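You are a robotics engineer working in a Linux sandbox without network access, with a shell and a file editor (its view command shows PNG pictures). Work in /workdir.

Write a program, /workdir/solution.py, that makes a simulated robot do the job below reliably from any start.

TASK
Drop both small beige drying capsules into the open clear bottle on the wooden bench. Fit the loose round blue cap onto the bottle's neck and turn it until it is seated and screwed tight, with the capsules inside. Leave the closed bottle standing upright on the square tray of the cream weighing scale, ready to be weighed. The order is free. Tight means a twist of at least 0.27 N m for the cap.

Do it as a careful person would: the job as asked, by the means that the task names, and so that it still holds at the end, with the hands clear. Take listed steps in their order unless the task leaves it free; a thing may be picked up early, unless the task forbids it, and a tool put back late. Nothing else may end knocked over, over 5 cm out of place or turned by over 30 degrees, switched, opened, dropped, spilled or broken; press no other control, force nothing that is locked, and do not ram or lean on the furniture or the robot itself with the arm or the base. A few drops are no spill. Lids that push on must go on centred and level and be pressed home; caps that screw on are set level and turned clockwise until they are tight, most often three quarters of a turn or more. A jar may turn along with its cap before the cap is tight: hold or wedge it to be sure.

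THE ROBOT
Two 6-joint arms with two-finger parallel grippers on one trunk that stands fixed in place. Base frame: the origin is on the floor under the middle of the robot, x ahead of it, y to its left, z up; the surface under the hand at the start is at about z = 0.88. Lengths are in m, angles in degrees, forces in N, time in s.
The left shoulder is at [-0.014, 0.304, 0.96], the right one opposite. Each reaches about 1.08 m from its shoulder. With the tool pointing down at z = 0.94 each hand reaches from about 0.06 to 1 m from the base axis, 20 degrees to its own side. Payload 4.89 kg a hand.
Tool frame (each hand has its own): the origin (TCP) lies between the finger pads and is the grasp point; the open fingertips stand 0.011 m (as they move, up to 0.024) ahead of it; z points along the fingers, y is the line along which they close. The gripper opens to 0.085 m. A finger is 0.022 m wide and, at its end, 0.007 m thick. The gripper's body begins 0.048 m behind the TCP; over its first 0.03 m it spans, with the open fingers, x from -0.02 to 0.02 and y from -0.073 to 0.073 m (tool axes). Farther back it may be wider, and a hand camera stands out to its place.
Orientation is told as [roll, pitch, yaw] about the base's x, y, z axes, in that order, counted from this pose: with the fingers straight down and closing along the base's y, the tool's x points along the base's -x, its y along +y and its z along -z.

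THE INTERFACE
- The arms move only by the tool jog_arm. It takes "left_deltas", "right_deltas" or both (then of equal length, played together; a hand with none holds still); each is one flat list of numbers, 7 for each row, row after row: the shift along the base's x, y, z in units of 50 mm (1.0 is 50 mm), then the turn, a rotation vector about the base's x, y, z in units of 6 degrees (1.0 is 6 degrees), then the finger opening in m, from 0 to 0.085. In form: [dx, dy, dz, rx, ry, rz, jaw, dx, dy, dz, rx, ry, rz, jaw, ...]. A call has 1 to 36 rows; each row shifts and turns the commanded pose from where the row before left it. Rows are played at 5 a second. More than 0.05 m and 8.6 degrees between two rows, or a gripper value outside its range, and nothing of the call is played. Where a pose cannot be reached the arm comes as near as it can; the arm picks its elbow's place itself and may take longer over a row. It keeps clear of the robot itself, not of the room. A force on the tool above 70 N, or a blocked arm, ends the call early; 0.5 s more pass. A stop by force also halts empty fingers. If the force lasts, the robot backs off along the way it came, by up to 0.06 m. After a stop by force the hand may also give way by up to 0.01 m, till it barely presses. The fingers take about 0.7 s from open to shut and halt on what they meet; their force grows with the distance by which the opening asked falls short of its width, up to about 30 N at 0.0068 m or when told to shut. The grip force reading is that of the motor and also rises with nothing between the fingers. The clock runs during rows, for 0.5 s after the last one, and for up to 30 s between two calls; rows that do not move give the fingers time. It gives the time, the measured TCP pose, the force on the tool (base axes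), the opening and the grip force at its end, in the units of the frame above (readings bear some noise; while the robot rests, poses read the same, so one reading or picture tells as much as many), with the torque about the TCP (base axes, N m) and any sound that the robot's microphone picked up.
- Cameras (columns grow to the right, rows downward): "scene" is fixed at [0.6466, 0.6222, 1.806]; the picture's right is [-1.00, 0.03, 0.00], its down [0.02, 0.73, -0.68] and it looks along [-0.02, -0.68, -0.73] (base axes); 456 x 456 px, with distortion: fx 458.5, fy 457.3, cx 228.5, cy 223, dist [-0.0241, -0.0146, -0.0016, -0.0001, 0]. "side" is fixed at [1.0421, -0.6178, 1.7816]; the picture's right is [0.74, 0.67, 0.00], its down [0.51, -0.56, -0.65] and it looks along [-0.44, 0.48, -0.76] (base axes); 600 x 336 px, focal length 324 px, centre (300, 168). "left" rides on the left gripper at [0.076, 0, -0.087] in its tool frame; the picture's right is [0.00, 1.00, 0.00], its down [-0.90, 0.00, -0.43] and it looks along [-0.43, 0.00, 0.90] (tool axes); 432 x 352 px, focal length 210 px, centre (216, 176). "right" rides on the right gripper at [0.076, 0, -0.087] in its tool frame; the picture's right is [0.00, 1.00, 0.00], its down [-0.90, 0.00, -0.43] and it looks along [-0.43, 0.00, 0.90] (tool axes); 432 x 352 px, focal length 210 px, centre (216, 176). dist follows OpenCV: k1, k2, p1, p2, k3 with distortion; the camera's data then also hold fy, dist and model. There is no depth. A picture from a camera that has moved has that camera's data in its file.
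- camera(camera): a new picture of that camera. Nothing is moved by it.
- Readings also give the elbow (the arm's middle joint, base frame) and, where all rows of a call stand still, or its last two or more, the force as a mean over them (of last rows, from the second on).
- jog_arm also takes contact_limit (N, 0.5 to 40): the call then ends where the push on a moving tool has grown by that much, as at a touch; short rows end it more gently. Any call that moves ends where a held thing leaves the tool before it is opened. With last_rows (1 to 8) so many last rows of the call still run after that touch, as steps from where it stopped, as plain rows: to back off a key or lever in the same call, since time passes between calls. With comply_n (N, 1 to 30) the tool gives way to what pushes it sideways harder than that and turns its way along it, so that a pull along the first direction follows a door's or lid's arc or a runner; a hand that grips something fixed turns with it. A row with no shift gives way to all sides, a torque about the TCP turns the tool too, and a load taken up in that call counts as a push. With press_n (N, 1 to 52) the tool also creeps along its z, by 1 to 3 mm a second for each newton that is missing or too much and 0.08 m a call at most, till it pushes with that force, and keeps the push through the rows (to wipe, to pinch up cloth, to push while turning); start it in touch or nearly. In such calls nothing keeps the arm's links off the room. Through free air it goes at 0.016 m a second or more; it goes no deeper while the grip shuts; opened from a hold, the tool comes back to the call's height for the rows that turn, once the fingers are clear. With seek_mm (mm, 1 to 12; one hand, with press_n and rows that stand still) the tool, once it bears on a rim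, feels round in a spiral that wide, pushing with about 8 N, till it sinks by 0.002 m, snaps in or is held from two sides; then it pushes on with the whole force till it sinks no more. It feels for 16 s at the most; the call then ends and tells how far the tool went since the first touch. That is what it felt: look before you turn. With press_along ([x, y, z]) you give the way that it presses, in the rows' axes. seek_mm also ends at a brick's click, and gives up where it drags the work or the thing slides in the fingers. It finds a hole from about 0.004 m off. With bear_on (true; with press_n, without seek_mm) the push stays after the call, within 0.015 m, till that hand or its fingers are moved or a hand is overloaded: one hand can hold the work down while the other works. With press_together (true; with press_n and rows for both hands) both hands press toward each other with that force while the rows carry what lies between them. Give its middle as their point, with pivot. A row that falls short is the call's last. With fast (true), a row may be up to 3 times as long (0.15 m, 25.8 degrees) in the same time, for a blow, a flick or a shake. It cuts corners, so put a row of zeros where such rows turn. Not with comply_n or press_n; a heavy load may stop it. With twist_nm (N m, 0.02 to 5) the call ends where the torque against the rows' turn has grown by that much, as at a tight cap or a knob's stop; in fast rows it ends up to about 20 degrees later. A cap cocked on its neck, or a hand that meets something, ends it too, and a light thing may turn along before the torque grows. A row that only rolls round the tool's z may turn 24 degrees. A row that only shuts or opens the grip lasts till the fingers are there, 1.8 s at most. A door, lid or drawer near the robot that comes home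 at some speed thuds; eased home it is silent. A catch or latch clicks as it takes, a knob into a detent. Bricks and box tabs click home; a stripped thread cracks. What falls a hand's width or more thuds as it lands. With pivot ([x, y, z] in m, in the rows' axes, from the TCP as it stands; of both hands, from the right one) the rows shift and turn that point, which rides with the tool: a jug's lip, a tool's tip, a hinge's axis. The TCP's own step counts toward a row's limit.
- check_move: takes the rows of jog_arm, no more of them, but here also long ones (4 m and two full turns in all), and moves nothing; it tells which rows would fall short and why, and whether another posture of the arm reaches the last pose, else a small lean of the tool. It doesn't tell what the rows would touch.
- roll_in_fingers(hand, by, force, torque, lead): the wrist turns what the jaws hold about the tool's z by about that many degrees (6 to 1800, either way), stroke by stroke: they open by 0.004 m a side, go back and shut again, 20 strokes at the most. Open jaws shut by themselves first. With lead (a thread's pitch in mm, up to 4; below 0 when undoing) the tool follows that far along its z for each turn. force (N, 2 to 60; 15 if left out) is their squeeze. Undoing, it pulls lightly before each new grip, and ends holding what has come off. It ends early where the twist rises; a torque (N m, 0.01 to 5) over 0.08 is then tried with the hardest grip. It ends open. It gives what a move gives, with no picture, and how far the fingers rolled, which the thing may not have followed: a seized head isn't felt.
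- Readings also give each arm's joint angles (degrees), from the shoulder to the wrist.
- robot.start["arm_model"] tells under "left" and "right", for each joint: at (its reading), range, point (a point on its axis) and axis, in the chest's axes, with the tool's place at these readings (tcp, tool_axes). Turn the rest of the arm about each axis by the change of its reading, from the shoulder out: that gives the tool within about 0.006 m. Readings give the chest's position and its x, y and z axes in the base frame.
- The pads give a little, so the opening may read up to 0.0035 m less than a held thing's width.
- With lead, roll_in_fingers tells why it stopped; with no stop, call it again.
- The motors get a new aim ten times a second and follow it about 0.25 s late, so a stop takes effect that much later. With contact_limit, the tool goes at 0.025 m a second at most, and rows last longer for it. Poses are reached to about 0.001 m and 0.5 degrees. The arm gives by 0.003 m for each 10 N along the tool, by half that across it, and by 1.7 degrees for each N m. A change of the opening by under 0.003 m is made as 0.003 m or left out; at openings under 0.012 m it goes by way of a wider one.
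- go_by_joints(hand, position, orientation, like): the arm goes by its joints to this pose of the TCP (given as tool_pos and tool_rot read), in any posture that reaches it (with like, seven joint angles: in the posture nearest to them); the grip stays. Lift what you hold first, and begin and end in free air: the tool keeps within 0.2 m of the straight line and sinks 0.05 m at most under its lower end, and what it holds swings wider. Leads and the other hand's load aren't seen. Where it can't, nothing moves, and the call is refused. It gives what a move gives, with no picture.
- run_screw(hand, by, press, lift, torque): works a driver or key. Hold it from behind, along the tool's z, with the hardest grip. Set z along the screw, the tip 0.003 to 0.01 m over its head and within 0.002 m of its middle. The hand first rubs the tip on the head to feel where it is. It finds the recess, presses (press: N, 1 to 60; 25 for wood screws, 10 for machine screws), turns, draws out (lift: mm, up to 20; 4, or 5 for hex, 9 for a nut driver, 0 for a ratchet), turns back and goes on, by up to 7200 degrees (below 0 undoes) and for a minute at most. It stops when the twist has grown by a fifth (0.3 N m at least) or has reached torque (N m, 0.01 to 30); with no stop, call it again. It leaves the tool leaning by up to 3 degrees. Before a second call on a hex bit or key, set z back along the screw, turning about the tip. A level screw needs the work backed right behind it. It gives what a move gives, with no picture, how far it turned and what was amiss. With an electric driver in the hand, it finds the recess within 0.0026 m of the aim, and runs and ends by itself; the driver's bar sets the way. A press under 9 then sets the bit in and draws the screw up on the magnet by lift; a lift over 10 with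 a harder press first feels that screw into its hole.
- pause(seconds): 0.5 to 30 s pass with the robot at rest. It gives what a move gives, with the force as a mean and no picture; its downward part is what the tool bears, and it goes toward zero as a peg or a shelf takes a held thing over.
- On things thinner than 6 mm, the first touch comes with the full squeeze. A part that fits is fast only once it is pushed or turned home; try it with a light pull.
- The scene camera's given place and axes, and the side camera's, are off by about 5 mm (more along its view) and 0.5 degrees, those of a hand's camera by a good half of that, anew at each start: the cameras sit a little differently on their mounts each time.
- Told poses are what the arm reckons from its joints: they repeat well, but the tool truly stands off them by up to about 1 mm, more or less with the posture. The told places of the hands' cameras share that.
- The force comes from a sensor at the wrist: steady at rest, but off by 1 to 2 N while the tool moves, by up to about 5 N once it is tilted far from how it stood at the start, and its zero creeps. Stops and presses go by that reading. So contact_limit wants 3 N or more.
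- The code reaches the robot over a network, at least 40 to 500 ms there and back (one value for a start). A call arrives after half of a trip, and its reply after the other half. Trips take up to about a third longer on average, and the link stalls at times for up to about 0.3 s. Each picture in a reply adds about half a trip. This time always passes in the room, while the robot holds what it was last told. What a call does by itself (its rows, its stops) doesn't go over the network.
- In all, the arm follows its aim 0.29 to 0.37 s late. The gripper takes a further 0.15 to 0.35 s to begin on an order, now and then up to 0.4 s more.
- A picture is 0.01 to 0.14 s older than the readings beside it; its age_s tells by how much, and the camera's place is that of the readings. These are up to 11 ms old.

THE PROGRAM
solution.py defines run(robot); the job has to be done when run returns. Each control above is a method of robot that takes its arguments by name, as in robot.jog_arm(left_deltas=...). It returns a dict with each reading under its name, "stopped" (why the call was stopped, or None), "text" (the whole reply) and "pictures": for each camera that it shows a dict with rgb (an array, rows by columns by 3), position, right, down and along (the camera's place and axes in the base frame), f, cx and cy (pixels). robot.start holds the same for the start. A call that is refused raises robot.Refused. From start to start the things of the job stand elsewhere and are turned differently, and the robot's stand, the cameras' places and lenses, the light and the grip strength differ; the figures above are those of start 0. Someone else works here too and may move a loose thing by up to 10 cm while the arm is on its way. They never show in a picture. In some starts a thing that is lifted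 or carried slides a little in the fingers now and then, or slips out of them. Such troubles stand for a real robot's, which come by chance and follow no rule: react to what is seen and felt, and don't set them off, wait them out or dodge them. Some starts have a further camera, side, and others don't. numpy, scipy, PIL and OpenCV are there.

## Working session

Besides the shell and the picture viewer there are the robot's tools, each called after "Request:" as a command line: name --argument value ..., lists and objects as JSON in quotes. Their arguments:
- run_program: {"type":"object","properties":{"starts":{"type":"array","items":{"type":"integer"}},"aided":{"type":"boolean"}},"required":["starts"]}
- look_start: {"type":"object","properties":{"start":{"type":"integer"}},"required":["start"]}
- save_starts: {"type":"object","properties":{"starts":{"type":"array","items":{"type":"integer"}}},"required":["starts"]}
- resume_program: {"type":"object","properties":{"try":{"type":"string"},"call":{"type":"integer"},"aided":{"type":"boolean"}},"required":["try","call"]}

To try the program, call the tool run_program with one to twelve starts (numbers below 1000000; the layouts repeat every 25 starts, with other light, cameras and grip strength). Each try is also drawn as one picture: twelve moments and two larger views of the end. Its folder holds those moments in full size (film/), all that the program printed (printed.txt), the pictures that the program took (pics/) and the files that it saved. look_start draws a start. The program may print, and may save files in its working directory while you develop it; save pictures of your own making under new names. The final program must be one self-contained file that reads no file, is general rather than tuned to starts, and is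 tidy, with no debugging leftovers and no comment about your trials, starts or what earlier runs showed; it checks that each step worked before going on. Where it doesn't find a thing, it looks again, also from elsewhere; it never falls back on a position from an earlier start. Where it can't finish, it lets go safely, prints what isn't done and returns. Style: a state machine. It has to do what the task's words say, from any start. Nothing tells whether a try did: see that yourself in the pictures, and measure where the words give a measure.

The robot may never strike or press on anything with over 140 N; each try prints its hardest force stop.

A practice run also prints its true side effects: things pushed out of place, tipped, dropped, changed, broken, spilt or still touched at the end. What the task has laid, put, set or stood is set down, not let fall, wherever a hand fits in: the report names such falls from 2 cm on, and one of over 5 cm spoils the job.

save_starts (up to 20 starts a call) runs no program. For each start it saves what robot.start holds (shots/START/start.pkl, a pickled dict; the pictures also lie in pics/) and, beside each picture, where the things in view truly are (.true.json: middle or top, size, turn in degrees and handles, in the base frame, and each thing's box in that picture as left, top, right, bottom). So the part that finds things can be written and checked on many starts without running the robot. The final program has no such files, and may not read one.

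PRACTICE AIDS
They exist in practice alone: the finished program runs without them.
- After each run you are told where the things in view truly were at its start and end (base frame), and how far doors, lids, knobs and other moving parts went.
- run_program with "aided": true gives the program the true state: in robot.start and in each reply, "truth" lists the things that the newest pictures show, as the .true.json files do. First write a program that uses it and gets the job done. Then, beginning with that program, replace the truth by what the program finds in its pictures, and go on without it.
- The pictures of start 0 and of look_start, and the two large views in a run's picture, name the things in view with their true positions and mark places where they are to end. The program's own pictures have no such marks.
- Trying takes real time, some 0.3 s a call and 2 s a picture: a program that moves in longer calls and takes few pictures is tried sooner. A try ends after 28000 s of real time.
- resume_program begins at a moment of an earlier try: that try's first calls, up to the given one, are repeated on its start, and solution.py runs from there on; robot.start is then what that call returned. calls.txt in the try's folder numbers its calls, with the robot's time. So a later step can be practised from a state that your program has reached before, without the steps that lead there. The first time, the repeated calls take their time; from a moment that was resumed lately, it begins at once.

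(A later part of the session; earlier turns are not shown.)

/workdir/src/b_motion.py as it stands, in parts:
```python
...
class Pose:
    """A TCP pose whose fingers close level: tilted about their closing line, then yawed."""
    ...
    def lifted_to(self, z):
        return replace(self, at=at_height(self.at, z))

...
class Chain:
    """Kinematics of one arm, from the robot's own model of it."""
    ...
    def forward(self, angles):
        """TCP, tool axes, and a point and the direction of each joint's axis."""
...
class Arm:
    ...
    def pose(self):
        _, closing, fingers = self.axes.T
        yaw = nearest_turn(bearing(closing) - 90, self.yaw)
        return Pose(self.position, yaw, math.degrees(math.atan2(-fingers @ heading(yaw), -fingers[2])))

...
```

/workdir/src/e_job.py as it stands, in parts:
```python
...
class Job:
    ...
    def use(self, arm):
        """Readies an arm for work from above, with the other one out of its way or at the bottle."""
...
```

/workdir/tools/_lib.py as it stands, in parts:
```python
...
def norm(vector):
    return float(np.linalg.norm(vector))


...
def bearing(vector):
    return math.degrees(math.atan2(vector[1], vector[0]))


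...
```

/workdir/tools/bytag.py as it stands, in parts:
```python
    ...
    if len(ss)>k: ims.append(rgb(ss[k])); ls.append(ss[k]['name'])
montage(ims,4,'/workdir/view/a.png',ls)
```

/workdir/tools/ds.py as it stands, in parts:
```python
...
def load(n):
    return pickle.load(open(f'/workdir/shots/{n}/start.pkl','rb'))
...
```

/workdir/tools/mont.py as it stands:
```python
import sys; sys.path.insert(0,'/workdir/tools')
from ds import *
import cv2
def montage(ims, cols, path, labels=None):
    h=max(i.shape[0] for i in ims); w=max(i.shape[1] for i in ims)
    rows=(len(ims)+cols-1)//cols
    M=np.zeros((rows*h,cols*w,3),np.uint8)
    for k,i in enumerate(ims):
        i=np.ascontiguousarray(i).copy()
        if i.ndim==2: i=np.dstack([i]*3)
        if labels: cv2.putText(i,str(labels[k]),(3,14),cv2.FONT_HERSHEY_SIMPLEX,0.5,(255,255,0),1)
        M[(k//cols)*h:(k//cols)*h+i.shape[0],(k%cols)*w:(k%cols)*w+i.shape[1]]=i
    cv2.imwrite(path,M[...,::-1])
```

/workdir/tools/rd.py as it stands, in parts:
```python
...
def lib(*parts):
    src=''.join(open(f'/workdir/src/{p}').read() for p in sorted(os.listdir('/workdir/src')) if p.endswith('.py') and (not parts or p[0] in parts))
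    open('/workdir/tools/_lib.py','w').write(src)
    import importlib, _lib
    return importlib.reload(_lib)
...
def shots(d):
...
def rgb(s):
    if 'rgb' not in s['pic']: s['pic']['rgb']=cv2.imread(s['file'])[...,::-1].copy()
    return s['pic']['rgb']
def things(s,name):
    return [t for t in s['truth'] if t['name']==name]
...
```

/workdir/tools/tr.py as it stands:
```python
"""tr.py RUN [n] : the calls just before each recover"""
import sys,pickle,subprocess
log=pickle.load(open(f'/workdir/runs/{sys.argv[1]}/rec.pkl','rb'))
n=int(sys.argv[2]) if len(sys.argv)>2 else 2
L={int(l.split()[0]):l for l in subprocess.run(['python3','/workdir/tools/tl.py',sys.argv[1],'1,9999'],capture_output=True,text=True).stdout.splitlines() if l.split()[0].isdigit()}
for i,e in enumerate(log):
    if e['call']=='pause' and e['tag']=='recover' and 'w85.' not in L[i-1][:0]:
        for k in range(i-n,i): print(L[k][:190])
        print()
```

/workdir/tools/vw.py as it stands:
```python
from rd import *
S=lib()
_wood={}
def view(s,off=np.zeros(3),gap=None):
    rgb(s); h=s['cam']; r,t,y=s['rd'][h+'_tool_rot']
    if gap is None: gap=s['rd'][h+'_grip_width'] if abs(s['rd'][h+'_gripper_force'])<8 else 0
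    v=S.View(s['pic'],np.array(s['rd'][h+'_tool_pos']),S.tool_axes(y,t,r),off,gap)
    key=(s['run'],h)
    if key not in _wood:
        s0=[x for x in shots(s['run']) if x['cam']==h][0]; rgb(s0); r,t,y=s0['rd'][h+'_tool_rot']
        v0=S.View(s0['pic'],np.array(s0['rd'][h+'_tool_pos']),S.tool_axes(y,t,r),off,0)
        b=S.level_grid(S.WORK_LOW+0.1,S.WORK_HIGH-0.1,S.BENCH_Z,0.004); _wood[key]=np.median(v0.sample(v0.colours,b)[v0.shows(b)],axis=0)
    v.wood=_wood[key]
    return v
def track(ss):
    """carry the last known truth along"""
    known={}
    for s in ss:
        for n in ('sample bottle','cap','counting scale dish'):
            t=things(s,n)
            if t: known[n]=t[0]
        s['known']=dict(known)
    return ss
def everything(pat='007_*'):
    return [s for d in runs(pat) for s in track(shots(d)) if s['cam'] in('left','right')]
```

```bash
cd /workdir && cat > /tmp/chk.py <<'E'
import sys,pickle,re,collections
sys.path.insert(0,'tools')
from rd import *
np.set_printoptions(precision=2,suppress=True,linewidth=200)
src=open('src/b_motion.py').read()
S=lib()
start=pickle.load(open('runs/015_start6/rec.pkl','rb'))[0]['rep']
ch={h:S.Chain(start,h) for h in('left','right')}
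from scipy.spatial.transform import Rotation
def solve(c,pose):
    az=S.bearing(pose.at-c.base); sense=c.axes[0][2]
    a=np.array([sense*az-15,15,100,110,90,sense*(az-pose.yaw)]); goal=pose.axes
    for _ in range(30):
        tcp,tool,pts,axes=c.forward(a)
        miss=np.r_[pose.at-tcp,0.3*Rotation.from_matrix(goal@tool.T).as_rotvec()]
        if S.norm(miss)<3e-4: return a,pts
        J=np.vstack([np.cross(axes,tcp-pts).T,0.3*axes.T]); st=np.degrees(J.T@np.linalg.solve(J@J.T+1e-4*np.eye(6),miss)); a=a+st*min(1,25/np.abs(st).max())
    return None,None
D=pickle.load(open('runs/015_start6/chk.pkl','rb'))
rows=[]
for h,at,yaw,tilt,t in D:
    a,pts=solve(ch[h],S.Pose(at,yaw,tilt))
    m=re.search(r'short: row ([\d, ]+)\(row \d: ([^;]*);',t)
    bad3=bool(m and '3' in m.group(1)); why=m.group(2)[:28] if m else ('ok' if 'every' in t else t[:60])
    first=m.group(1)[0] if m else '-'
    rows.append((h,at,yaw,tilt,a,pts,bad3,why,first,ch[h].solve(S.Pose(at,yaw,tilt)) is not None, ch[h].solve(S.Pose(at,yaw,tilt).lifted_to(1.08)) is not None))
print(collections.Counter((r[0],r[7],r[8],r[9] and r[10]) for r in rows))
for r in rows:
    if r[9] and r[10] and r[7]!='ok': print(r[0][0],r[1],int(r[2]),r[3],r[4].round(0),'elb',r[5][2],'wr',r[5][4],r[7],r[8],r[6])
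pickle.dump(rows,open('/tmp/rows.pkl','wb'))
E
python3 /tmp/chk.py
```

```text
Counter({('left', 'ok', '-', True): 166, ('right', 'ok', '-', True): 150, ('right', 'ok', '-', False): 44, ('left', 'joint 3 at its end (1 is at ', '2', False): 25, ('left', 'ok', '-', False): 24, ('right', 'the arm would meet the robot', '2', False): 19, ('left', 'the arm would meet the robot', '2', False): 12, ('left', 'the arm would meet the other', '2', True): 11, ('right', 'joint 6 at its end (1 is at ', '2', False): 10, ('right', 'the arm would meet the other', '2', True): 10, ('right', 'the arm would meet the robot', '3', False): 9, ('left', 'the arm would meet the other', '3', True): 8, ('right', 'joint 3 at its end (1 is at ', '2', False): 8, ('right', 'the arm would meet the other', '3', True): 8, ('left', 'the arm would meet the other', '2', False): 7, ('left', 'joint 6 at its end (1 is at ', '2', False): 4, ('left', "the arm can't take that pose", '2', False): 1, ('left', 'the arm would meet the robot', '3', True): 1, ('left', 'the arm would meet the robot', '3', False): 1, ('right', 'joint 6 at its end (1 is at ', '3', False): 1, ('right', 'the arm would meet the other', '2', False): 1})
l [ 0.35 -0.43  0.92] -19 -30 [ 68.  55.  53. 128. 112.  45.] elb [0.18 0.1  1.21] wr [ 0.2  -0.3   1.09] the arm would meet the other 3 True
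l [ 0.2  -0.32  1.08] -89 0 [ 69.  35.  52.  88.  90. -20.] elb [0.14 0.19 1.31] wr [ 0.16 -0.22  1.32] the arm would meet the other 2 True
l [ 0.24 -0.38  0.92] 15 -30 [ 76.  54.  49. 102. 120.  92.] elb [0.13 0.09 1.21] wr [ 0.1  -0.32  1.13] the arm would meet the other 2 True
l [ 0.21 -0.36  0.92] -123 0 [ 69.  45.  59. 105.  90. -54.] elb [0.16 0.13 1.26] wr [ 0.18 -0.26  1.16] the arm would meet the other 2 True
l [ 0.26 -0.44  0.92] -76 -15 [ 67.  51.  54. 120.  87.  -9.] elb [0.18 0.11 1.22] wr [ 0.21 -0.29  1.12] the arm would meet the other 3 True
l [ 0.29 -0.29  0.99] 103 0 [ 62.  35.  65. 101.  90. 166.] elb [0.17 0.2  1.31] wr [ 0.24 -0.2   1.23] the arm would meet the other 3 True
l [0.21 0.31 0.92] -136 -30 [ -27.  -38.  146.   79.   82. -166.] elb [-0.17  0.3   1.3 ] wr [0.22 0.35 1.17] the arm would meet the robot 3 True
l [ 0.23 -0.24  0.99] -87 0 [ 65.  26.  80. 106.  90. -23.] elb [0.13 0.25 1.34] wr [ 0.18 -0.15  1.23] the arm would meet the other 2 True
l [ 0.21 -0.28  0.92] -25 -15 [ 71.  32.  87. 130. 101.  44.] elb [0.13 0.21 1.32] wr [ 0.12 -0.16  1.13] the arm would meet the other 2 True
l [ 0.29 -0.34  0.99] -106 -15 [ 61.  37.  67. 115.  79. -45.] elb [0.18 0.2  1.3 ] wr [ 0.26 -0.2   1.21] the arm would meet the other 3 True
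l [ 0.22 -0.41  0.99] -115 -15 [ 67.  45.  53. 108.  79. -48.] elb [0.17 0.14 1.26] wr [ 0.21 -0.26  1.21] the arm would meet the other 3 True
l [ 0.21 -0.24  0.99] -96 0 [ 66.  26.  80. 106.  90. -31.] elb [0.13 0.25 1.34] wr [ 0.17 -0.15  1.23] the arm would meet the other 2 True
l [ 0.21 -0.3   0.92] 55 -15 [ 72.  43.  63.  97. 102. 128.] elb [0.14 0.14 1.27] wr [ 0.14 -0.26  1.16] the arm would meet the other 2 True
l [ 0.25 -0.33  0.92] 90 0 [ 66.  43.  64. 107.  90. 157.] elb [0.17 0.15 1.27] wr [ 0.21 -0.24  1.16] the arm would meet the other 3 True
l [ 0.17 -0.24  1.08] -20 0 [69. 22. 72. 95. 90. 48.] elb [0.11 0.27 1.35] wr [ 0.14 -0.14  1.32] the arm would meet the other 2 True
l [ 0.2  -0.37  0.92] -102 0 [ 70.  47.  58. 104.  90. -32.] elb [0.16 0.13 1.25] wr [ 0.17 -0.27  1.16] the arm would meet the other 2 True
l [ 0.24 -0.17  1.08] -23 -30 [ 69.   8. 101. 131. 111.  41.] elb [0.08 0.36 1.38] wr [ 0.09 -0.03  1.25] the arm would meet the other 2 True
l [ 0.23 -0.3   0.99] -35 -15 [ 69.  30.  79. 122.  98.  33.] elb [0.13 0.22 1.33] wr [ 0.14 -0.17  1.2 ] the arm would meet the other 2 True
l [ 0.26 -0.43  0.92] -80 -15 [ 67.  50.  56. 121.  86. -13.] elb [0.18 0.12 1.23] wr [ 0.21 -0.28  1.12] the arm would meet the other 3 True
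l [ 0.26 -0.3   0.99] -131 0 [ 64.  36.  64. 100.  90. -68.] elb [0.16 0.19 1.3 ] wr [ 0.22 -0.21  1.23] the arm would meet the other 3 True
r [0.21 0.32 0.99] -49 0 [ 68.  37.  63. 100.  90. 117.] elb [ 0.15 -0.18  1.3 ] wr [0.17 0.22 1.23] the arm would meet the other 2 True
r [0.28 0.3  0.99] -101 -15 [ 64.  47.  44.  76.  94. 166.] elb [ 0.19 -0.14  1.25] wr [0.25 0.27 1.25] the arm would meet the other 3 True
r [0.19 0.43 1.08] 111 -15 [ 70.  47.  37.  95.  80. -41.] elb [ 0.16 -0.13  1.25] wr [0.18 0.28 1.29] the arm would meet the other 2 False
r [0.19 0.29 1.08] 92 -15 [ 67.  22.  77. 113.  84. -25.] elb [ 0.12 -0.27  1.35] wr [0.15 0.13 1.29] the arm would meet the other 2 True
r [0.19 0.18 0.99] 54 0 [ 65.  18.  92. 110.  90.  11.] elb [ 0.11 -0.3   1.36] wr [0.15 0.09 1.23] the arm would meet the other 3 True
r [0.26 0.35 0.92] 203 0 [  66.   46.   58.  104.   90. -138.] elb [ 0.18 -0.14  1.25] wr [0.22 0.26 1.16] the arm would meet the other 3 True
r [0.2  0.36 0.92] 185 0 [  70.   45.   60.  105.   90. -115.] elb [ 0.16 -0.13  1.26] wr [0.16 0.26 1.16] the arm would meet the other 3 True
r [0.21 0.02 0.92] -49 -30 [ 68.  14. 110. 109. 116. 121.] elb [ 0.09 -0.32  1.37] wr [0.1  0.03 1.15] the arm would meet the other 2 True
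r [0.24 0.31 0.99] 82 0 [ 66.  37.  63. 100.  90. -17.] elb [ 0.16 -0.19  1.3 ] wr [0.2  0.22 1.23] the arm would meet the other 3 True
r [0.22 0.3  0.99] 38 0 [ 67.  35.  66. 101.  90.  28.] elb [ 0.15 -0.19  1.31] wr [0.19 0.21 1.23] the arm would meet the other 3 True
r [0.18 0.24 0.92] 188 0 [  68.   29.   88.  117.   90. -120.] elb [ 0.13 -0.23  1.33] wr [0.14 0.14 1.16] the arm would meet the other 2 True
r [0.19 0.35 0.99] 213 0 [  70.   41.   57.   97.   90. -144.] elb [ 0.15 -0.16  1.28] wr [0.16 0.25 1.23] the arm would meet the other 3 True
r [0.19 0.36 0.92] 114 0 [ 70.  45.  61. 105.  90. -44.] elb [ 0.15 -0.14  1.26] wr [0.16 0.26 1.16] the arm would meet the other 2 True
r [0.28 0.25 0.92] 4 0 [ 61.  33.  81. 114.  90.  56.] elb [ 0.17 -0.22  1.32] wr [0.23 0.16 1.16] the arm would meet the other 3 True
r [0.19 0.36 1.08] 106 0 [ 71.  44.  38.  82.  90. -36.] elb [ 0.15 -0.14  1.27] wr [0.16 0.27 1.32] the arm would meet the other 2 True
r [ 0.17 -0.01  0.99] -71 -30 [ 67.   7. 104.  88. 109. 143.] elb [ 0.07 -0.37  1.38] wr [0.1  0.02 1.24] the arm would meet the other 2 True
r [0.21 0.31 0.92] 46 -15 [ 70.  34.  85. 132.  96.  22.] elb [ 0.14 -0.19  1.31] wr [0.14 0.17 1.12] the arm would meet the other 2 True
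r [0.17 0.14 0.92] -53 -30 [ 75.  28.  88.  97. 113. 132.] elb [ 0.11 -0.22  1.33] wr [0.07 0.15 1.16] the arm would meet the other 2 True
```

```bash
cd /workdir && python3 - <<'E'
import pickle,numpy as np,matplotlib
matplotlib.use('Agg')
import matplotlib.pyplot as plt
import sys; sys.path.insert(0,'tools')
rows=pickle.load(open('/tmp/rows.pkl','rb'))
f,ax=plt.subplots(1,3,figsize=(16,5))
for r in rows:
    h,at,yaw,tilt,a,pts,bad3,why,first,ok1,ok2=r
    if a is None: continue
    if why=='ok': c='g'
    elif not bad3: continue
    elif 'other' in why: c='b'
    elif 'robot' in why: c='r'
    else: continue
    m='o' if first in '-3' else 'x'
    ax[0].plot(a[0],a[1],c+m,ms=4); ax[1].plot(pts[2][0],abs(pts[2][1]),c+m,ms=4); ax[2].plot(a[2],a[1],c+m,ms=4)
for x in ax: x.grid()
ax[0].set_title('j1,j2');ax[1].set_title('elbow x,|y|');ax[2].set_title('j3,j2')
plt.tight_layout();plt.savefig('view/a.png',dpi=70)
E
```

```text
Traceback (most recent call last):
  File "<stdin>", line 1, in <module>
ModuleNotFoundError: No module named 'matplotlib'
```

View /workdir/view/a.png

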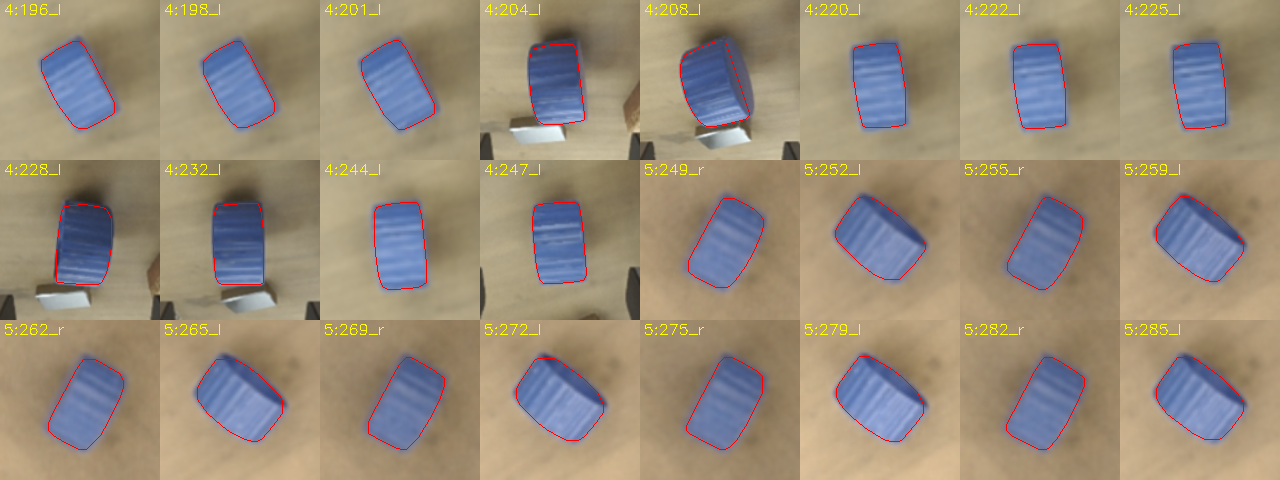

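```bash
cd /workdir && python3 - <<'E'
import pickle,numpy as np
np.set_printoptions(precision=2,suppress=True,linewidth=200)
rows=pickle.load(open('/tmp/rows.pkl','rb'))
R=[r for r in rows if r[4] is not None]
print('OK j1 top',[(int(r[4][0]),int(r[4][1])) for r in sorted([r for r in R if r[7]=='ok'],key=lambda r:-r[4][0])[:25]])
print('other j1',[(int(r[4][0]),int(r[4][1]),r[6]) for r in sorted([r for r in R if 'other' in r[7]],key=lambda r:r[4][0])[:20]])
print('OK j2 low')
for r in sorted([r for r in R if r[7]=='ok'],key=lambda r:r[4][1])[:28]: print(r[0][0],r[1],r[4].round(0),r[5][2])
print('body')
for r in sorted([r for r in R if 'robot' in r[7] and r[6]],key=lambda r:-r[4][1])[:20]: print(r[0][0],r[1],r[4].round(0),r[5][2],r[8])
E
```

```text
OK j1 top [(73, 0), (68, 45), (68, 44), (68, 50), (67, 2), (67, 44), (66, 39), (65, 49), (64, 21), (64, 17), (64, 2), (63, 17), (63, 29), (62, 44), (62, 62), (62, 22), (62, 33), (62, 39), (62, 6), (61, 8), (61, 45), (60, 21), (60, 30), (60, 28), (60, 28)]
other j1 [(60, 32, True), (60, 36, True), (61, 35, True), (64, 46, True), (64, 36, True), (64, 26, True), (65, 17, True), (65, 46, True), (65, 36, True), (66, 26, True), (66, 42, True), (66, 22, True), (66, 34, True), (66, 44, True), (67, 50, True), (67, 51, True), (67, 7, True), (68, 14, True), (68, 36, True), (68, 28, True)]
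OK j2 low
r [ 0.31 -0.34  0.99] [-29. -72. 153. 108.  77. -24.] [-0.29 -0.22  1.09]
r [ 0.25 -0.29  1.08] [ 11. -62. 140. 106. 100.  19.] [-0.31 -0.49  1.16]
r [ 0.23 -0.34  0.99] [ -6. -62. 146.  96.  99.  35.] [-0.31 -0.38  1.16]
l [0.17 0.31 1.08] [ -33.  -58.  125.   52.   86. -166.] [-0.24  0.22  1.18]
r [ 0.24 -0.38  0.99] [ -32.  -57.  141.   84.   90. -159.] [-0.24 -0.23  1.19]
r [ 0.21 -0.18  0.99] [ 27. -57. 153. 126.  86.  -6.] [-0.26 -0.57  1.19]
r [ 0.2  -0.41  0.99] [ -0. -57. 146.  91. 120.  86.] [-0.29 -0.41  1.19]
r [ 0.24 -0.35  0.99] [-24. -56. 141.  85.  90. -83.] [-0.26 -0.27  1.2 ]
l [0.24 0.37 1.08] [-32. -55. 127.  72.  90.  70.] [-0.23  0.23  1.2 ]
l [0.34 0.32 1.08] [-12. -53. 139. 116.  84. -11.] [-0.27  0.34  1.21]
r [ 0.25 -0.49  1.08] [-62. -52. 127.  75.  90.  13.] [-0.09 -0.12  1.22]
r [ 0.22 -0.41  0.99] [-23. -51. 141.  86. 105. 103.] [-0.24 -0.28  1.23]
r [ 0.22 -0.29  1.08] [ -2. -51. 127.  76.  90. -67.] [-0.27 -0.4   1.23]
l [0.18 0.25 0.92] [ 14. -51. 151. 101.  90. -49.] [-0.26  0.49  1.23]
l [0.25 0.49 1.08] [-61. -50. 127.  77.  90.  62.] [-0.09  0.13  1.23]
r [ 0.22 -0.3   1.08] [ -4. -50. 127.  77.  90.  -1.] [-0.27 -0.39  1.23]
l [0.33 0.27 1.08] [-24. -50. 133.  90.  61. -77.] [-0.23  0.28  1.23]
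r [ 0.2  -0.18  0.99] [ 21. -49. 144. 107.  81. -35.] [-0.24 -0.53  1.24]
l [0.17 0.24 1.08] [ 36. -49. 130.  88. 103.  60.] [-0.21  0.6   1.24]
r [ 0.37 -0.32  0.99] [-27. -49. 150. 120.  67. -48.] [-0.22 -0.27  1.24]
r [ 0.28 -0.27  0.92] [-11. -49. 154. 111.  76. -67.] [-0.25 -0.35  1.24]
r [ 0.25 -0.32  1.08] [-11. -48. 127.  78.  90. -45.] [-0.25 -0.35  1.24]
l [0.22 0.27 1.08] [  6. -48. 126.  79.  90.  54.] [-0.25  0.44  1.25]
l [0.27 0.34 0.99] [ -16.  -47.  140.   92.   90. -150.] [-0.24  0.33  1.25]
r [ 0.17 -0.29  1.08] [ 45. -47. 131.  82. 120.  93.] [-0.17 -0.63  1.25]
r [ 0.3  -0.5   0.99] [ -69.  -47.  140.   88.   76. -107.] [-0.04 -0.13  1.25]
r [ 0.31 -0.51  0.92] [-53. -47. 156. 124.  87. -12.] [-0.12 -0.17  1.25]
r [ 0.3  -0.17  1.08] [  8. -45. 137. 115.  72. -35.] [-0.24 -0.46  1.26]
body
l [0.21 0.31 0.92] [ -27.  -38.  146.   79.   82. -166.] [-0.17  0.3   1.3 ] 3
r [ 0.26 -0.45  0.99] [ -77.  -44.  137.   65.   78. -158.] [-0.   -0.13  1.26] 3
r [ 0.17 -0.33  0.92] [ 34. -44. 153. 101. 119. 106.] [-0.19 -0.58  1.26] 3
r [ 0.27 -0.42  0.99] [ -71.  -47.  138.   66.   74. -150.] [-0.03 -0.13  1.25] 3
r [ 0.27 -0.42  0.99] [-41. -52. 140.  89.  90. -93.] [-0.19 -0.2   1.22] 3
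l [0.21 0.49 0.99] [ -86.  -54.  138.   70.   88. -174.] [0.04 0.08 1.21] 2
l [0.28 0.45 0.92] [ -68.  -54.  151.   89.   77. -121.] [-0.06  0.1   1.21] 2
l [0.22 0.39 1.08] [ -85.  -55.  125.   40.   84. -169.] [0.03 0.07 1.2 ] 2
r [ 0.18 -0.27  0.92] [  9. -56. 152.  96.  90.  74.] [-0.29 -0.47  1.2 ] 3
l [0.25 0.4  0.99] [ -39.  -58.  141.   83.   90. -111.] [-0.21  0.19  1.19] 2
r [ 0.27 -0.49  0.99] [ -79.  -58.  141.   80.   75. -105.] [-0.   -0.06  1.18] 2
l [0.22 0.32 0.92] [ -13.  -59.  152.   94.   90. -124.] [-0.29  0.33  1.18] 3
r [ 0.28 -0.46  0.92] [ -91.  -59.  151.   70.   70. -140.] [ 0.07 -0.06  1.18] 2
r [ 0.3  -0.51  0.92] [ -92.  -59.  154.   85.   62. -111.] [ 0.08 -0.06  1.18] 2
r [ 0.22 -0.51  0.99] [-78. -61. 141.  81.  90.  -2.] [-0.01 -0.06  1.17] 2
r [ 0.18 -0.39  0.99] [-21. -62. 142.  77. 105. 102.] [-0.29 -0.28  1.16] 3
r [ 0.22 -0.49  0.99] [-75. -62. 141.  79.  90. -51.] [-0.03 -0.05  1.16] 2
r [ 0.21 -0.51  0.92] [-81. -65. 152.  88.  90. -76.] [ 0.01 -0.04  1.14] 2
r [ 0.23 -0.39  0.92] [-41. -66. 152.  86.  90.  30.] [-0.23 -0.16  1.13] 2
l [0.21 0.5  0.92] [-82. -66. 152.  86.  90. -47.] [0.01 0.03 1.13] 2
```

```bash
cd /workdir && cat runs/014_start1/printed.txt | tail -12; python3 tools/tl.py 014_start1 carry,survey,recover | tail -60 | cut -c1-170
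```

```text
Could not pick up the cap: the hand cannot get at it.
The cap went round by 410 degrees and took 0.47 N m.
DROP bottle [ 0.9  -0.18  1.11]
Could not stand the bottle on the tray: the bottle slipped out of the fingers.
Could not look over the bench: no bottle is to be seen.
Could not look over the bench: no bottle is to be seen.
Could not look over the bench: no bottle is to be seen.
Could not look over the bench: no bottle is to be seen.
Could not look over the bench: no bottle is to be seen.
Could not look over the bench: no bottle is to be seen.
Not done: the bottle does not stand on the tray.
surv find_tray pick_caps drop_caps pick_caps drop_caps stan_up surv stan_up stan_up pick_caps drop_caps hold_bott pick_cap seat_cap surv pick_cap shif_bott pick_cap hold_bott seat_cap scre_cap carr_bott surv surv surv surv surv surv cpu 14
316 survey CAM r desicca[ 966. -161.  989.] sample [ 981. -171. 1008.] desicca[ 988. -173.  988.]
317 survey r  [ 329.5 -130.  1170.7] [-0.1 -0.1 -0.1] w84.8 F [0.2 0.4 0.1] Tz-0.01  
318 survey CAM r desicca[ 966. -161.  989.] sample [ 981. -171. 1008.] desicca[ 988. -173.  988.]
319 survey r  [ 500.3 -130.7 1169.8] [0.2 0.2 0.3] w84.8 F [0.2 0.7 0.1] Tz0.00  
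320 survey CAM r desicca[ 966. -161.  989.] sample [ 981. -171. 1008.] desicca[ 988. -173.  988.]
321 survey r  [ 659.7 -130.3 1169.8] [ 0.2 -0.2 -0.2] w84.8 F [-0.1  0.4  0.1] Tz-0.01  
322 survey CAM r desicca[ 966. -161.  989.] sample [ 981. -171. 1008.] desicca[ 988. -173.  988.]
323 recover r {'seconds': 2} [ 659.5 -130.2 1169.8] [ 0.2 -0.2 -0.2] w84.8 F [0.2 0.4 0.1] Tz-0.02  
324 recover l  [ 360.4  499.9 1200.2] [0.  0.1 0. ] w85.3 F [-0.4 -0.2 -0.3] Tz0.02  
325 recover r  [ 659.5 -130.2 1169.8] [ 0.2 -0.2 -0.2] w84.8 F [0.1 0.4 0.1] Tz-0.01  
326 survey r  [ 793.4 -209.6 1199.8] [ -0.4 -15.   16.3] w84.8 F [-0.2  0.9 -0.1] Tz-0.01  
327 survey CAM r desicca[ 966. -161.  989.] sample [ 981. -171. 1008.] desicca[ 988. -173.  988.] cap[1042. -172. 1007.]
328 survey/use/park r  [ 379.9 -549.7 1200.2] [ 0.2 -0.1 -0.1] w84.8 F [0.9 0.9 0.2] Tz0.00  
329 survey l  [ 340.   149.9 1260.4] [ -0.1  -0.2 -25.3] w85.3 F [ 0.  -0.2 -0.1] Tz0.00  
330 survey CAM l desicca[ 966. -161.  989.] sample [ 981. -171. 1008.] desicca[ 988. -173.  988.]
331 survey l  [ 549.7  149.9 1259.9] [ -0.2   0.  -24.8] w85.3 F [-0.6 -0.2  0.1] Tz0.00  
332 survey CAM l desicca[ 966. -161.  989.] sample [ 981. -171. 1008.] desicca[ 988. -173.  988.]
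333 survey l  [ 660.2  149.7 1240. ] [  0.2 -14.8 -25. ] w85.3 F [-1.1  0.3 -0.3] Tz-0.05  
334 survey CAM l desicca[ 966. -161.  989.] sample [ 981. -171. 1008.] desicca[ 988. -173.  988.]
335 survey/use/park l  [ 359.6  499.5 1200.2] [-0.1 -0.1 -0.2] w85.3 F [-0.1  0.2  0. ] Tz-0.01  
336 survey r  [ 339.8 -209.7 1259.6] [-0.4  0.1 24.9] w84.8 F [0.8 0.2 0.3] Tz-0.01  
337 survey CAM r desicca[ 966. -161.  989.] sample [ 981. -171. 1008.] desicca[ 988. -173.  988.]
338 survey r  [ 550.4 -209.9 1260.5] [ 0.3 -0.1 24.9] w84.8 F [0.1 0.6 0. ] Tz-0.01  
339 survey CAM r desicca[ 966. -161.  989.] sample [ 981. -171. 1008.] desicca[ 988. -173.  988.]
340 survey r  [ 659.5 -210.8 1239.5] [ -0.2 -14.7  25. ] w84.8 F [0.5 1.  0.5] Tz-0.01  
341 survey CAM r desicca[ 966. -161.  989.] sample [ 981. -171. 1008.] desicca[ 988. -173.  988.]
342 recover r {'seconds': 2} [ 659.4 -210.7 1239.7] [ -0.2 -14.7  25. ] w84.8 F [0.5 0.9 0.4] Tz-0.01  
343 recover l  [ 359.8  499.5 1200.2] [-0.1 -0.1 -0.2] w85.3 F [ 0.2 -0.1 -0.2] Tz-0.01  
344 recover r  [ 659.4 -210.7 1239.7] [ -0.2 -14.7  25. ] w84.8 F [0.4 1.1 0.6] Tz-0.01  
345 survey r  [ 793.6 -208.7 1199.9] [  0.  -15.2  16.2] w84.8 F [ 0.2  0.9 -0.1] Tz-0.01  
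346 survey CAM r desicca[ 966. -161.  989.] sample [ 981. -171. 1008.] desicca[ 988. -173.  988.] cap[1042. -172. 1007.]
347 survey/use/park r  [ 379.3 -550.5 1200.9] [ 0.2 -0.1  0. ] w84.8 F [1.  0.8 0.3] Tz0.00  
348 survey l  [ 660.4  300.3 1169.4] [ 0.2  0.1 25.1] w85.3 F [-0.1 -0.1  0.1] Tz0.01  
349 survey CAM l desicca[ 966. -161.  989.] sample [ 981. -171. 1008.] desicca[ 988. -173.  988.]
350 survey l  [ 499.8  299.6 1170.5] [-0.3 -0.2 25.1] w85.3 F [ 0.5 -0.4  0.3] Tz0.00  
351 survey CAM l desicca[ 966. -161.  989.] sample [ 981. -171. 1008.] desicca[ 988. -173.  988.]
352 survey l  [ 330.4  300.2 1169.9] [ 0.2  0.1 25.1] w85.3 F [ 0.5 -0.1 -0.4] Tz0.01  
353 survey CAM l desicca[ 966. -161.  989.] sample [ 981. -171. 1008.] desicca[ 988. -173.  988.]
354 survey l  [ 330.2   69.9 1170.3] [-0.1  0.2 25.1] w85.3 F [ 0.   0.6 -0.3] Tz0.00  
355 survey CAM l desicca[ 966. -161.  989.] sample [ 981. -171. 1008.] desicca[ 988. -173.  988.]
356 survey l  [ 499.7   69.7 1169.1] [ 0.1 -0.2 24.6] w85.3 F [-0.7 -0.2 -0.2] Tz0.00  
357 survey CAM l desicca[ 966. -161.  989.] sample [ 981. -171. 1008.] desicca[ 988. -173.  988.]
358 survey l  [ 660.4   70.8 1170.6] [ 0.1 -0.2 25. ] w85.3 F [-0.7 -0.4 -0.4] Tz-0.01  
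359 survey CAM l desicca[ 966. -161.  989.] sample [ 981. -171. 1008.] desicca[ 988. -173.  988.]
360 survey/use/park l  [ 359.5  499.3 1199.8] [-0.4  0.3  0.4] w85.3 F [-0.2 -0.5  0. ] Tz0.00  
361 survey r  [ 660.8 -359.5 1169.8] [  0.1   0.  -24.8] w84.8 F [0.5 0.3 0.5] Tz0.00  
362 survey CAM r desicca[ 966. -161.  989.] sample [ 981. -171. 1008.] desicca[ 988. -173.  988.]
363 survey r  [ 500.  -360.5 1169.3] [ -0.2   0.1 -25.4] w84.8 F [0.6 0.1 0.2] Tz0.00  
364 survey CAM r desicca[ 966. -161.  989.] sample [ 981. -171. 1008.] desicca[ 988. -173.  988.]
365 survey r  [ 329.6 -359.4 1170.4] [  0.3   0.  -24.9] w84.8 F [0.9 0.5 0.5] Tz0.01  
366 survey CAM r desicca[ 966. -161.  989.] sample [ 981. -171. 1008.] desicca[ 988. -173.  988.]
367 survey r  [ 330.1 -130.5 1170.1] [ -0.2   0.1 -24.8] w84.8 F [ 0.8  0.2 -0.2] Tz-0.01  
368 survey CAM r desicca[ 966. -161.  989.] sample [ 981. -171. 1008.] desicca[ 988. -173.  988.]
369 survey r  [ 500.3 -129.8 1169.8] [  0.   -0.2 -24.9] w84.8 F [0.3 0.6 0.2] Tz0.00  
370 survey CAM r desicca[ 966. -161.  989.] sample [ 981. -171. 1008.] desicca[ 988. -173.  988.]
371 survey r  [ 659.8 -130.3 1169.8] [ -0.1   0.  -25.3] w84.8 F [0.4 0.6 0.2] Tz0.00  
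372 survey CAM r desicca[ 966. -161.  989.] sample [ 981. -171. 1008.] desicca[ 988. -173.  988.]
373 recover r {'seconds': 2} [ 659.6 -130.3 1169.8] [ -0.1  -0.1 -25.3] w84.8 F [0.2 0.5 0.4] Tz-0.01  
374 recover l  [ 359.5  499.4 1199.8] [-0.4  0.3  0.4] w85.3 F [ 0.   0.  -0.1] Tz0.00  
375 recover r  [ 659.6 -130.3 1169.8] [ -0.1  -0.1 -25.3] w84.8 F [0.2 0.5 0.3] Tz0.01  
```

View /workdir/runs/014_start1/film.png

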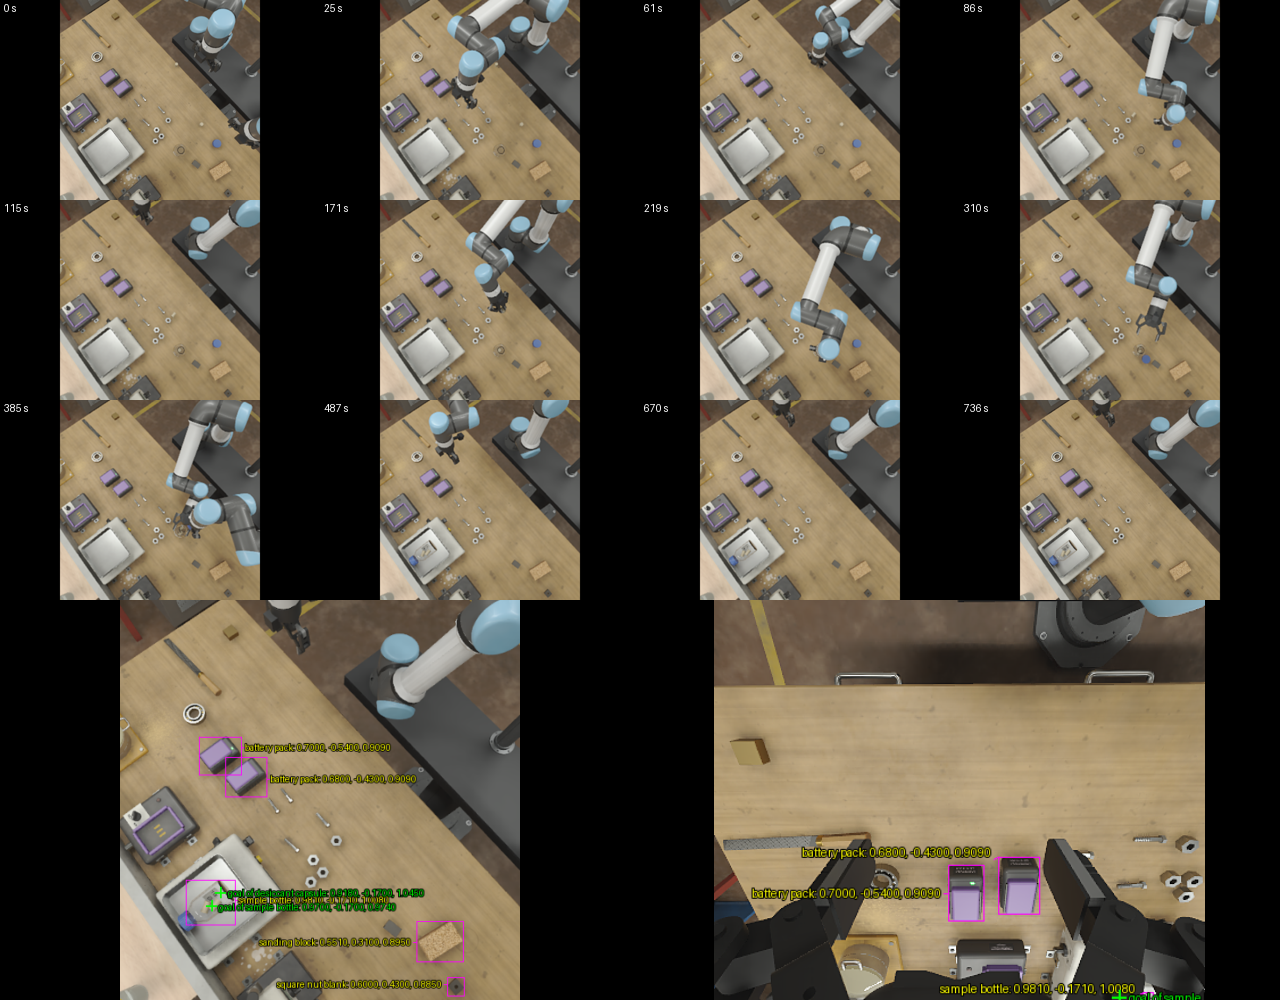

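```bash
cd /workdir && python3 - <<'E'
import sys; sys.path.insert(0,'tools')
from vw import *
ss=[s for s in shots('/workdir/runs/014_start1') if s['cam'] in('left','right')]
sel=[s for s in ss if s['tag']=='survey' and things(s,'cap') and things(s,'cap')[0]['centre'][0]>1]
ims=[]
for s in sel[:1]+[s for s in ss if s['tag']=='find_tray'][:1]:
    print(s['name'],s['rd']['right_tool_pos'],s['rd']['right_tool_rot']); ims.append(rgb(s))
cv2.imwrite('view/a.png',np.hstack(ims)[...,::-1])
E
```

```text
1:269_r [0.7934, -0.2099, 1.1996] [-0.1, -15.1, 16.3]
1:020_r [0.6995, -0.1802, 1.2195] [0.0, -34.9, 0.0]
```

View /workdir/view/a.png

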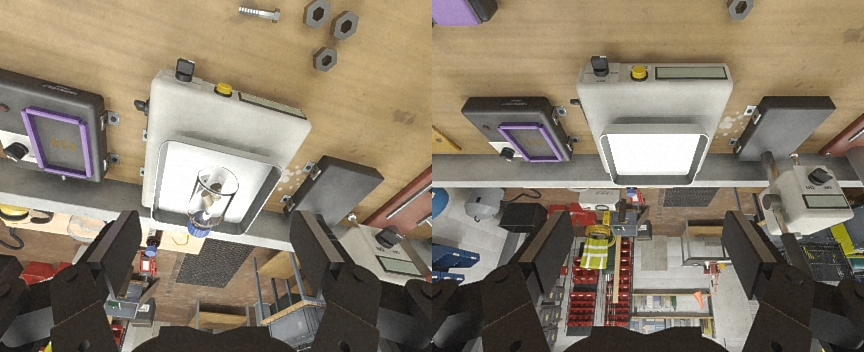

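```bash
cd /workdir && python3 - <<'E'
import sys; sys.path.insert(0,'tools')
from vw import *
np.set_printoptions(precision=3,suppress=True,linewidth=200)
start=pickle.load(open('runs/014_start1/rec.pkl','rb'))[0]['rep']
c=S.Chain(start,'right')
for x in (0.87,0.92,0.97):
    print(x,[(yaw,[c.solve(S.Pose(np.array([x,-0.17,z]),yaw,-18)) is not None for z in (1.01,1.08)]) for yaw in (0,45,90,-90,170)])
    print(' look',[(yaw,tilt,c.solve(S.Pose(np.array([x-0.05,-0.17,1.13]),yaw,tilt)) is not None) for yaw,tilt in ((0,0),(0,-15),(170,25),(170,10),(-140,25))])
E
cat runs/014_start5/printed.txt; python3 tools/tr.py 014_start5 3 | cut -c1-200
```

```text
0.87 [(0, [True, True]), (45, [True, True]), (90, [True, True]), (-90, [False, False]), (170, [False, False])]
 look [(0, 0, True), (0, -15, True), (170, 25, True), (170, 10, True), (-140, 25, True)]
0.92 [(0, [True, True]), (45, [True, True]), (90, [False, False]), (-90, [False, False]), (170, [False, False])]
 look [(0, 0, False), (0, -15, True), (170, 25, True), (170, 10, True), (-140, 25, True)]
0.97 [(0, [True, False]), (45, [False, False]), (90, [False, False]), (-90, [False, False]), (170, [False, False])]
 look [(0, 0, False), (0, -15, False), (170, 25, True), (170, 10, False), (-140, 25, True)]
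DROP capsule [ 0.42 -0.04  1.08]
Could not drop the capsule into the bottle: the capsule slipped out of the fingers.
Could not pick up a capsule: it has fallen over.
DROP cap [0.44 0.24 0.99]
Could not set the cap on the neck: the cap slipped out of the fingers.
Could not stand up what has fallen: it is no longer where it was.
Could not stand up what has fallen: it is no longer where it was.
The cap went round by 411 degrees and took 0.50 N m.
DROP bottle [ 0.58 -0.04  1.11]
Could not stand the bottle on the tray: the bottle slipped out of the fingers.
Could not stand up what has fallen: the hand touched something on the way.
Could not stand up what has fallen: the hand touched something on the way.
Done: the closed bottle stands on the tray with both capsules in it.
surv find_tray pick_caps drop_caps pick_caps drop_caps surv pick_caps stan_up stan_up pick_caps drop_caps hold_bott pick_cap seat_cap surv stan_up stan_up surv stan_up surv stan_up stan_up pick_cap hold_bott seat_cap scre_cap carr_bott surv stan_up surv stan_up surv stan_up stan_up hold_bott carr_bott cpu 23
34 drop_capsule/sight_bottle r  [ 455.1 -266.6 1079.4] [ 0.2  0.2 21.1] w18.5 F [-0.3 -0.9  0. ] Tz-0.01 [ 0.2 -0.  19.6] 
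35 drop_capsule/sight_bottle r  [ 426.4  -59.7 1079.4] [ -0.1 -10.5  34.3] w18.5 F [-0.4  0.5 -0.1] Tz-0.02 [ 0.2 -0.  19.6] 
36 drop_capsule/sight_bottle r  [ 424.   -41.7 1079.6] [ -0.1 -10.5  34.3] w85.1 F [-0.5 -0.4  0.4] Tz0.01  

66 pick_capsule/sight_bottle CAM r desicca[559.  59. 889.] sample [366. 167. 948.] desicca[365. 170. 900.] cap[444. 240. 893.]
67 pick_capsule/pick_upright/inspect r  [ 551.    68.4 1080.4] [ 0.4  0.  45.1] w44.9 F [ 0.  -0.1  0.4] Tz0.00  
68 _capsule/pick_upright/inspect/spot CAM r desicca[559.  59. 889.] sample [366. 167. 948.] desicca[365. 170. 900.] cap[444. 240. 893.]

137 pick_cap/pick_upright/pick l  [444.3 239.7 907.9] [-0.2 -0.2 -9.9] w46.5 F [ 0.2  0.3 -0.5] Tz0.01  
138 seat_cap/sight_bottle l  [444.3 239.8 971.2] [  0.3 -16.8 -10. ] w46.5 F [ 0.4  0.6 -1. ] Tz-0.05 [ 0.5  0.  14.9] 
139 seat_cap/sight_bottle l  [444.1 239.9 989.1] [  0.3 -16.8 -10. ] w85.1 F [ 0.7  0.1 -0.6] Tz-0.04  

179 stand_up/pick l  [ 555.3  223.7 1080.4] [ -0.2 -29.8 -39.7] w68.3 F [-0.2 -0.3 -0.5] Tz-0.02  
180 stand_up/pick/close_in l {'contact_limit': 5} [555.9 223.8 967.5] [ -0.2 -29.8 -39.7] w68.3 F [ 0.1  0.  -0.5] Tz-0.04  
181 stand_up/pick/spot CAM l desicca[364. 176. 924.] sample [366. 167. 948.] desicca[364. 170. 900.] cap[561. 218. 904.]

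202 stand_up/pick l  [ 556.5  223.3 1080.1] [ -0.1 -30.1 -40.7] w68.3 F [-0.1 -0.4 -0.7] Tz0.00  
203 stand_up/pick/close_in l {'contact_limit': 5} [556.5 223.2 967.1] [ -0.1 -30.1 -40.7] w68.3 F [ 0.2 -0.6 -0.2] Tz0.00  
204 stand_up/pick/spot CAM l desicca[364. 176. 924.] sample [366. 167. 948.] desicca[364. 170. 900.] cap[561. 218. 904.]

280 carry_bottle/follow_bottle CAM r desicca[ 364.  176. 1092.] sample [ 366.  167. 1116.] desicca[ 364.  170. 1068.] cap[ 366.  167. 1176.]
281 carry_bottle r  [ 563.2  -30.4 1106.6] [   0.9   67.6 -150.5] w69.6 F [-5.   2.5 -1.8] Tz-0.63 [-56.7  -0.   13.1] 
282 carry_bottle r  [ 575.7  -42.9 1106.8] [   0.9   67.6 -150.5] w84.8 F [-4.9  2.   1.4] Tz-0.56  

303 stand_up/pick/close_in r {'contact_limit': 5} [622.7 213.5 976.7] [  0.2 -18.1   1.6] w84.8 F [-0.7  1.   0.9] Tz-0.04  
304 stand_up/pick/spot CAM r desicca[625. 201. 892.] sample [626. 201. 914.] desicca[584. 192. 893.] cap[685. 214. 913.]
305 stand_up/pick/close_in r {'contact_limit': 5} [623.  210.3 941.7] [  0.1 -18.1   1.7] w84.8 F [-0.5  0.7  0.8] Tz-0.05  stopped in row 9 (right hand): the force on the tool changed by as

321 stand_up/pick/close_in r {'contact_limit': 5} [622.7 214.1 977. ] [  0.1 -18.2   1.8] w84.8 F [-0.2  1.2  1. ] Tz-0.04  
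322 stand_up/pick/spot CAM r desicca[625. 201. 892.] sample [626. 201. 914.] desicca[584. 192. 893.] cap[685. 214. 913.]
323 stand_up/pick/close_in r {'contact_limit': 5} [623.7 210.  941. ] [  0.  -18.1   1.8] w84.8 F [-0.5  0.4  0.6] Tz-0.05  stopped in row 10 (right hand): the force on the tool changed by a
```

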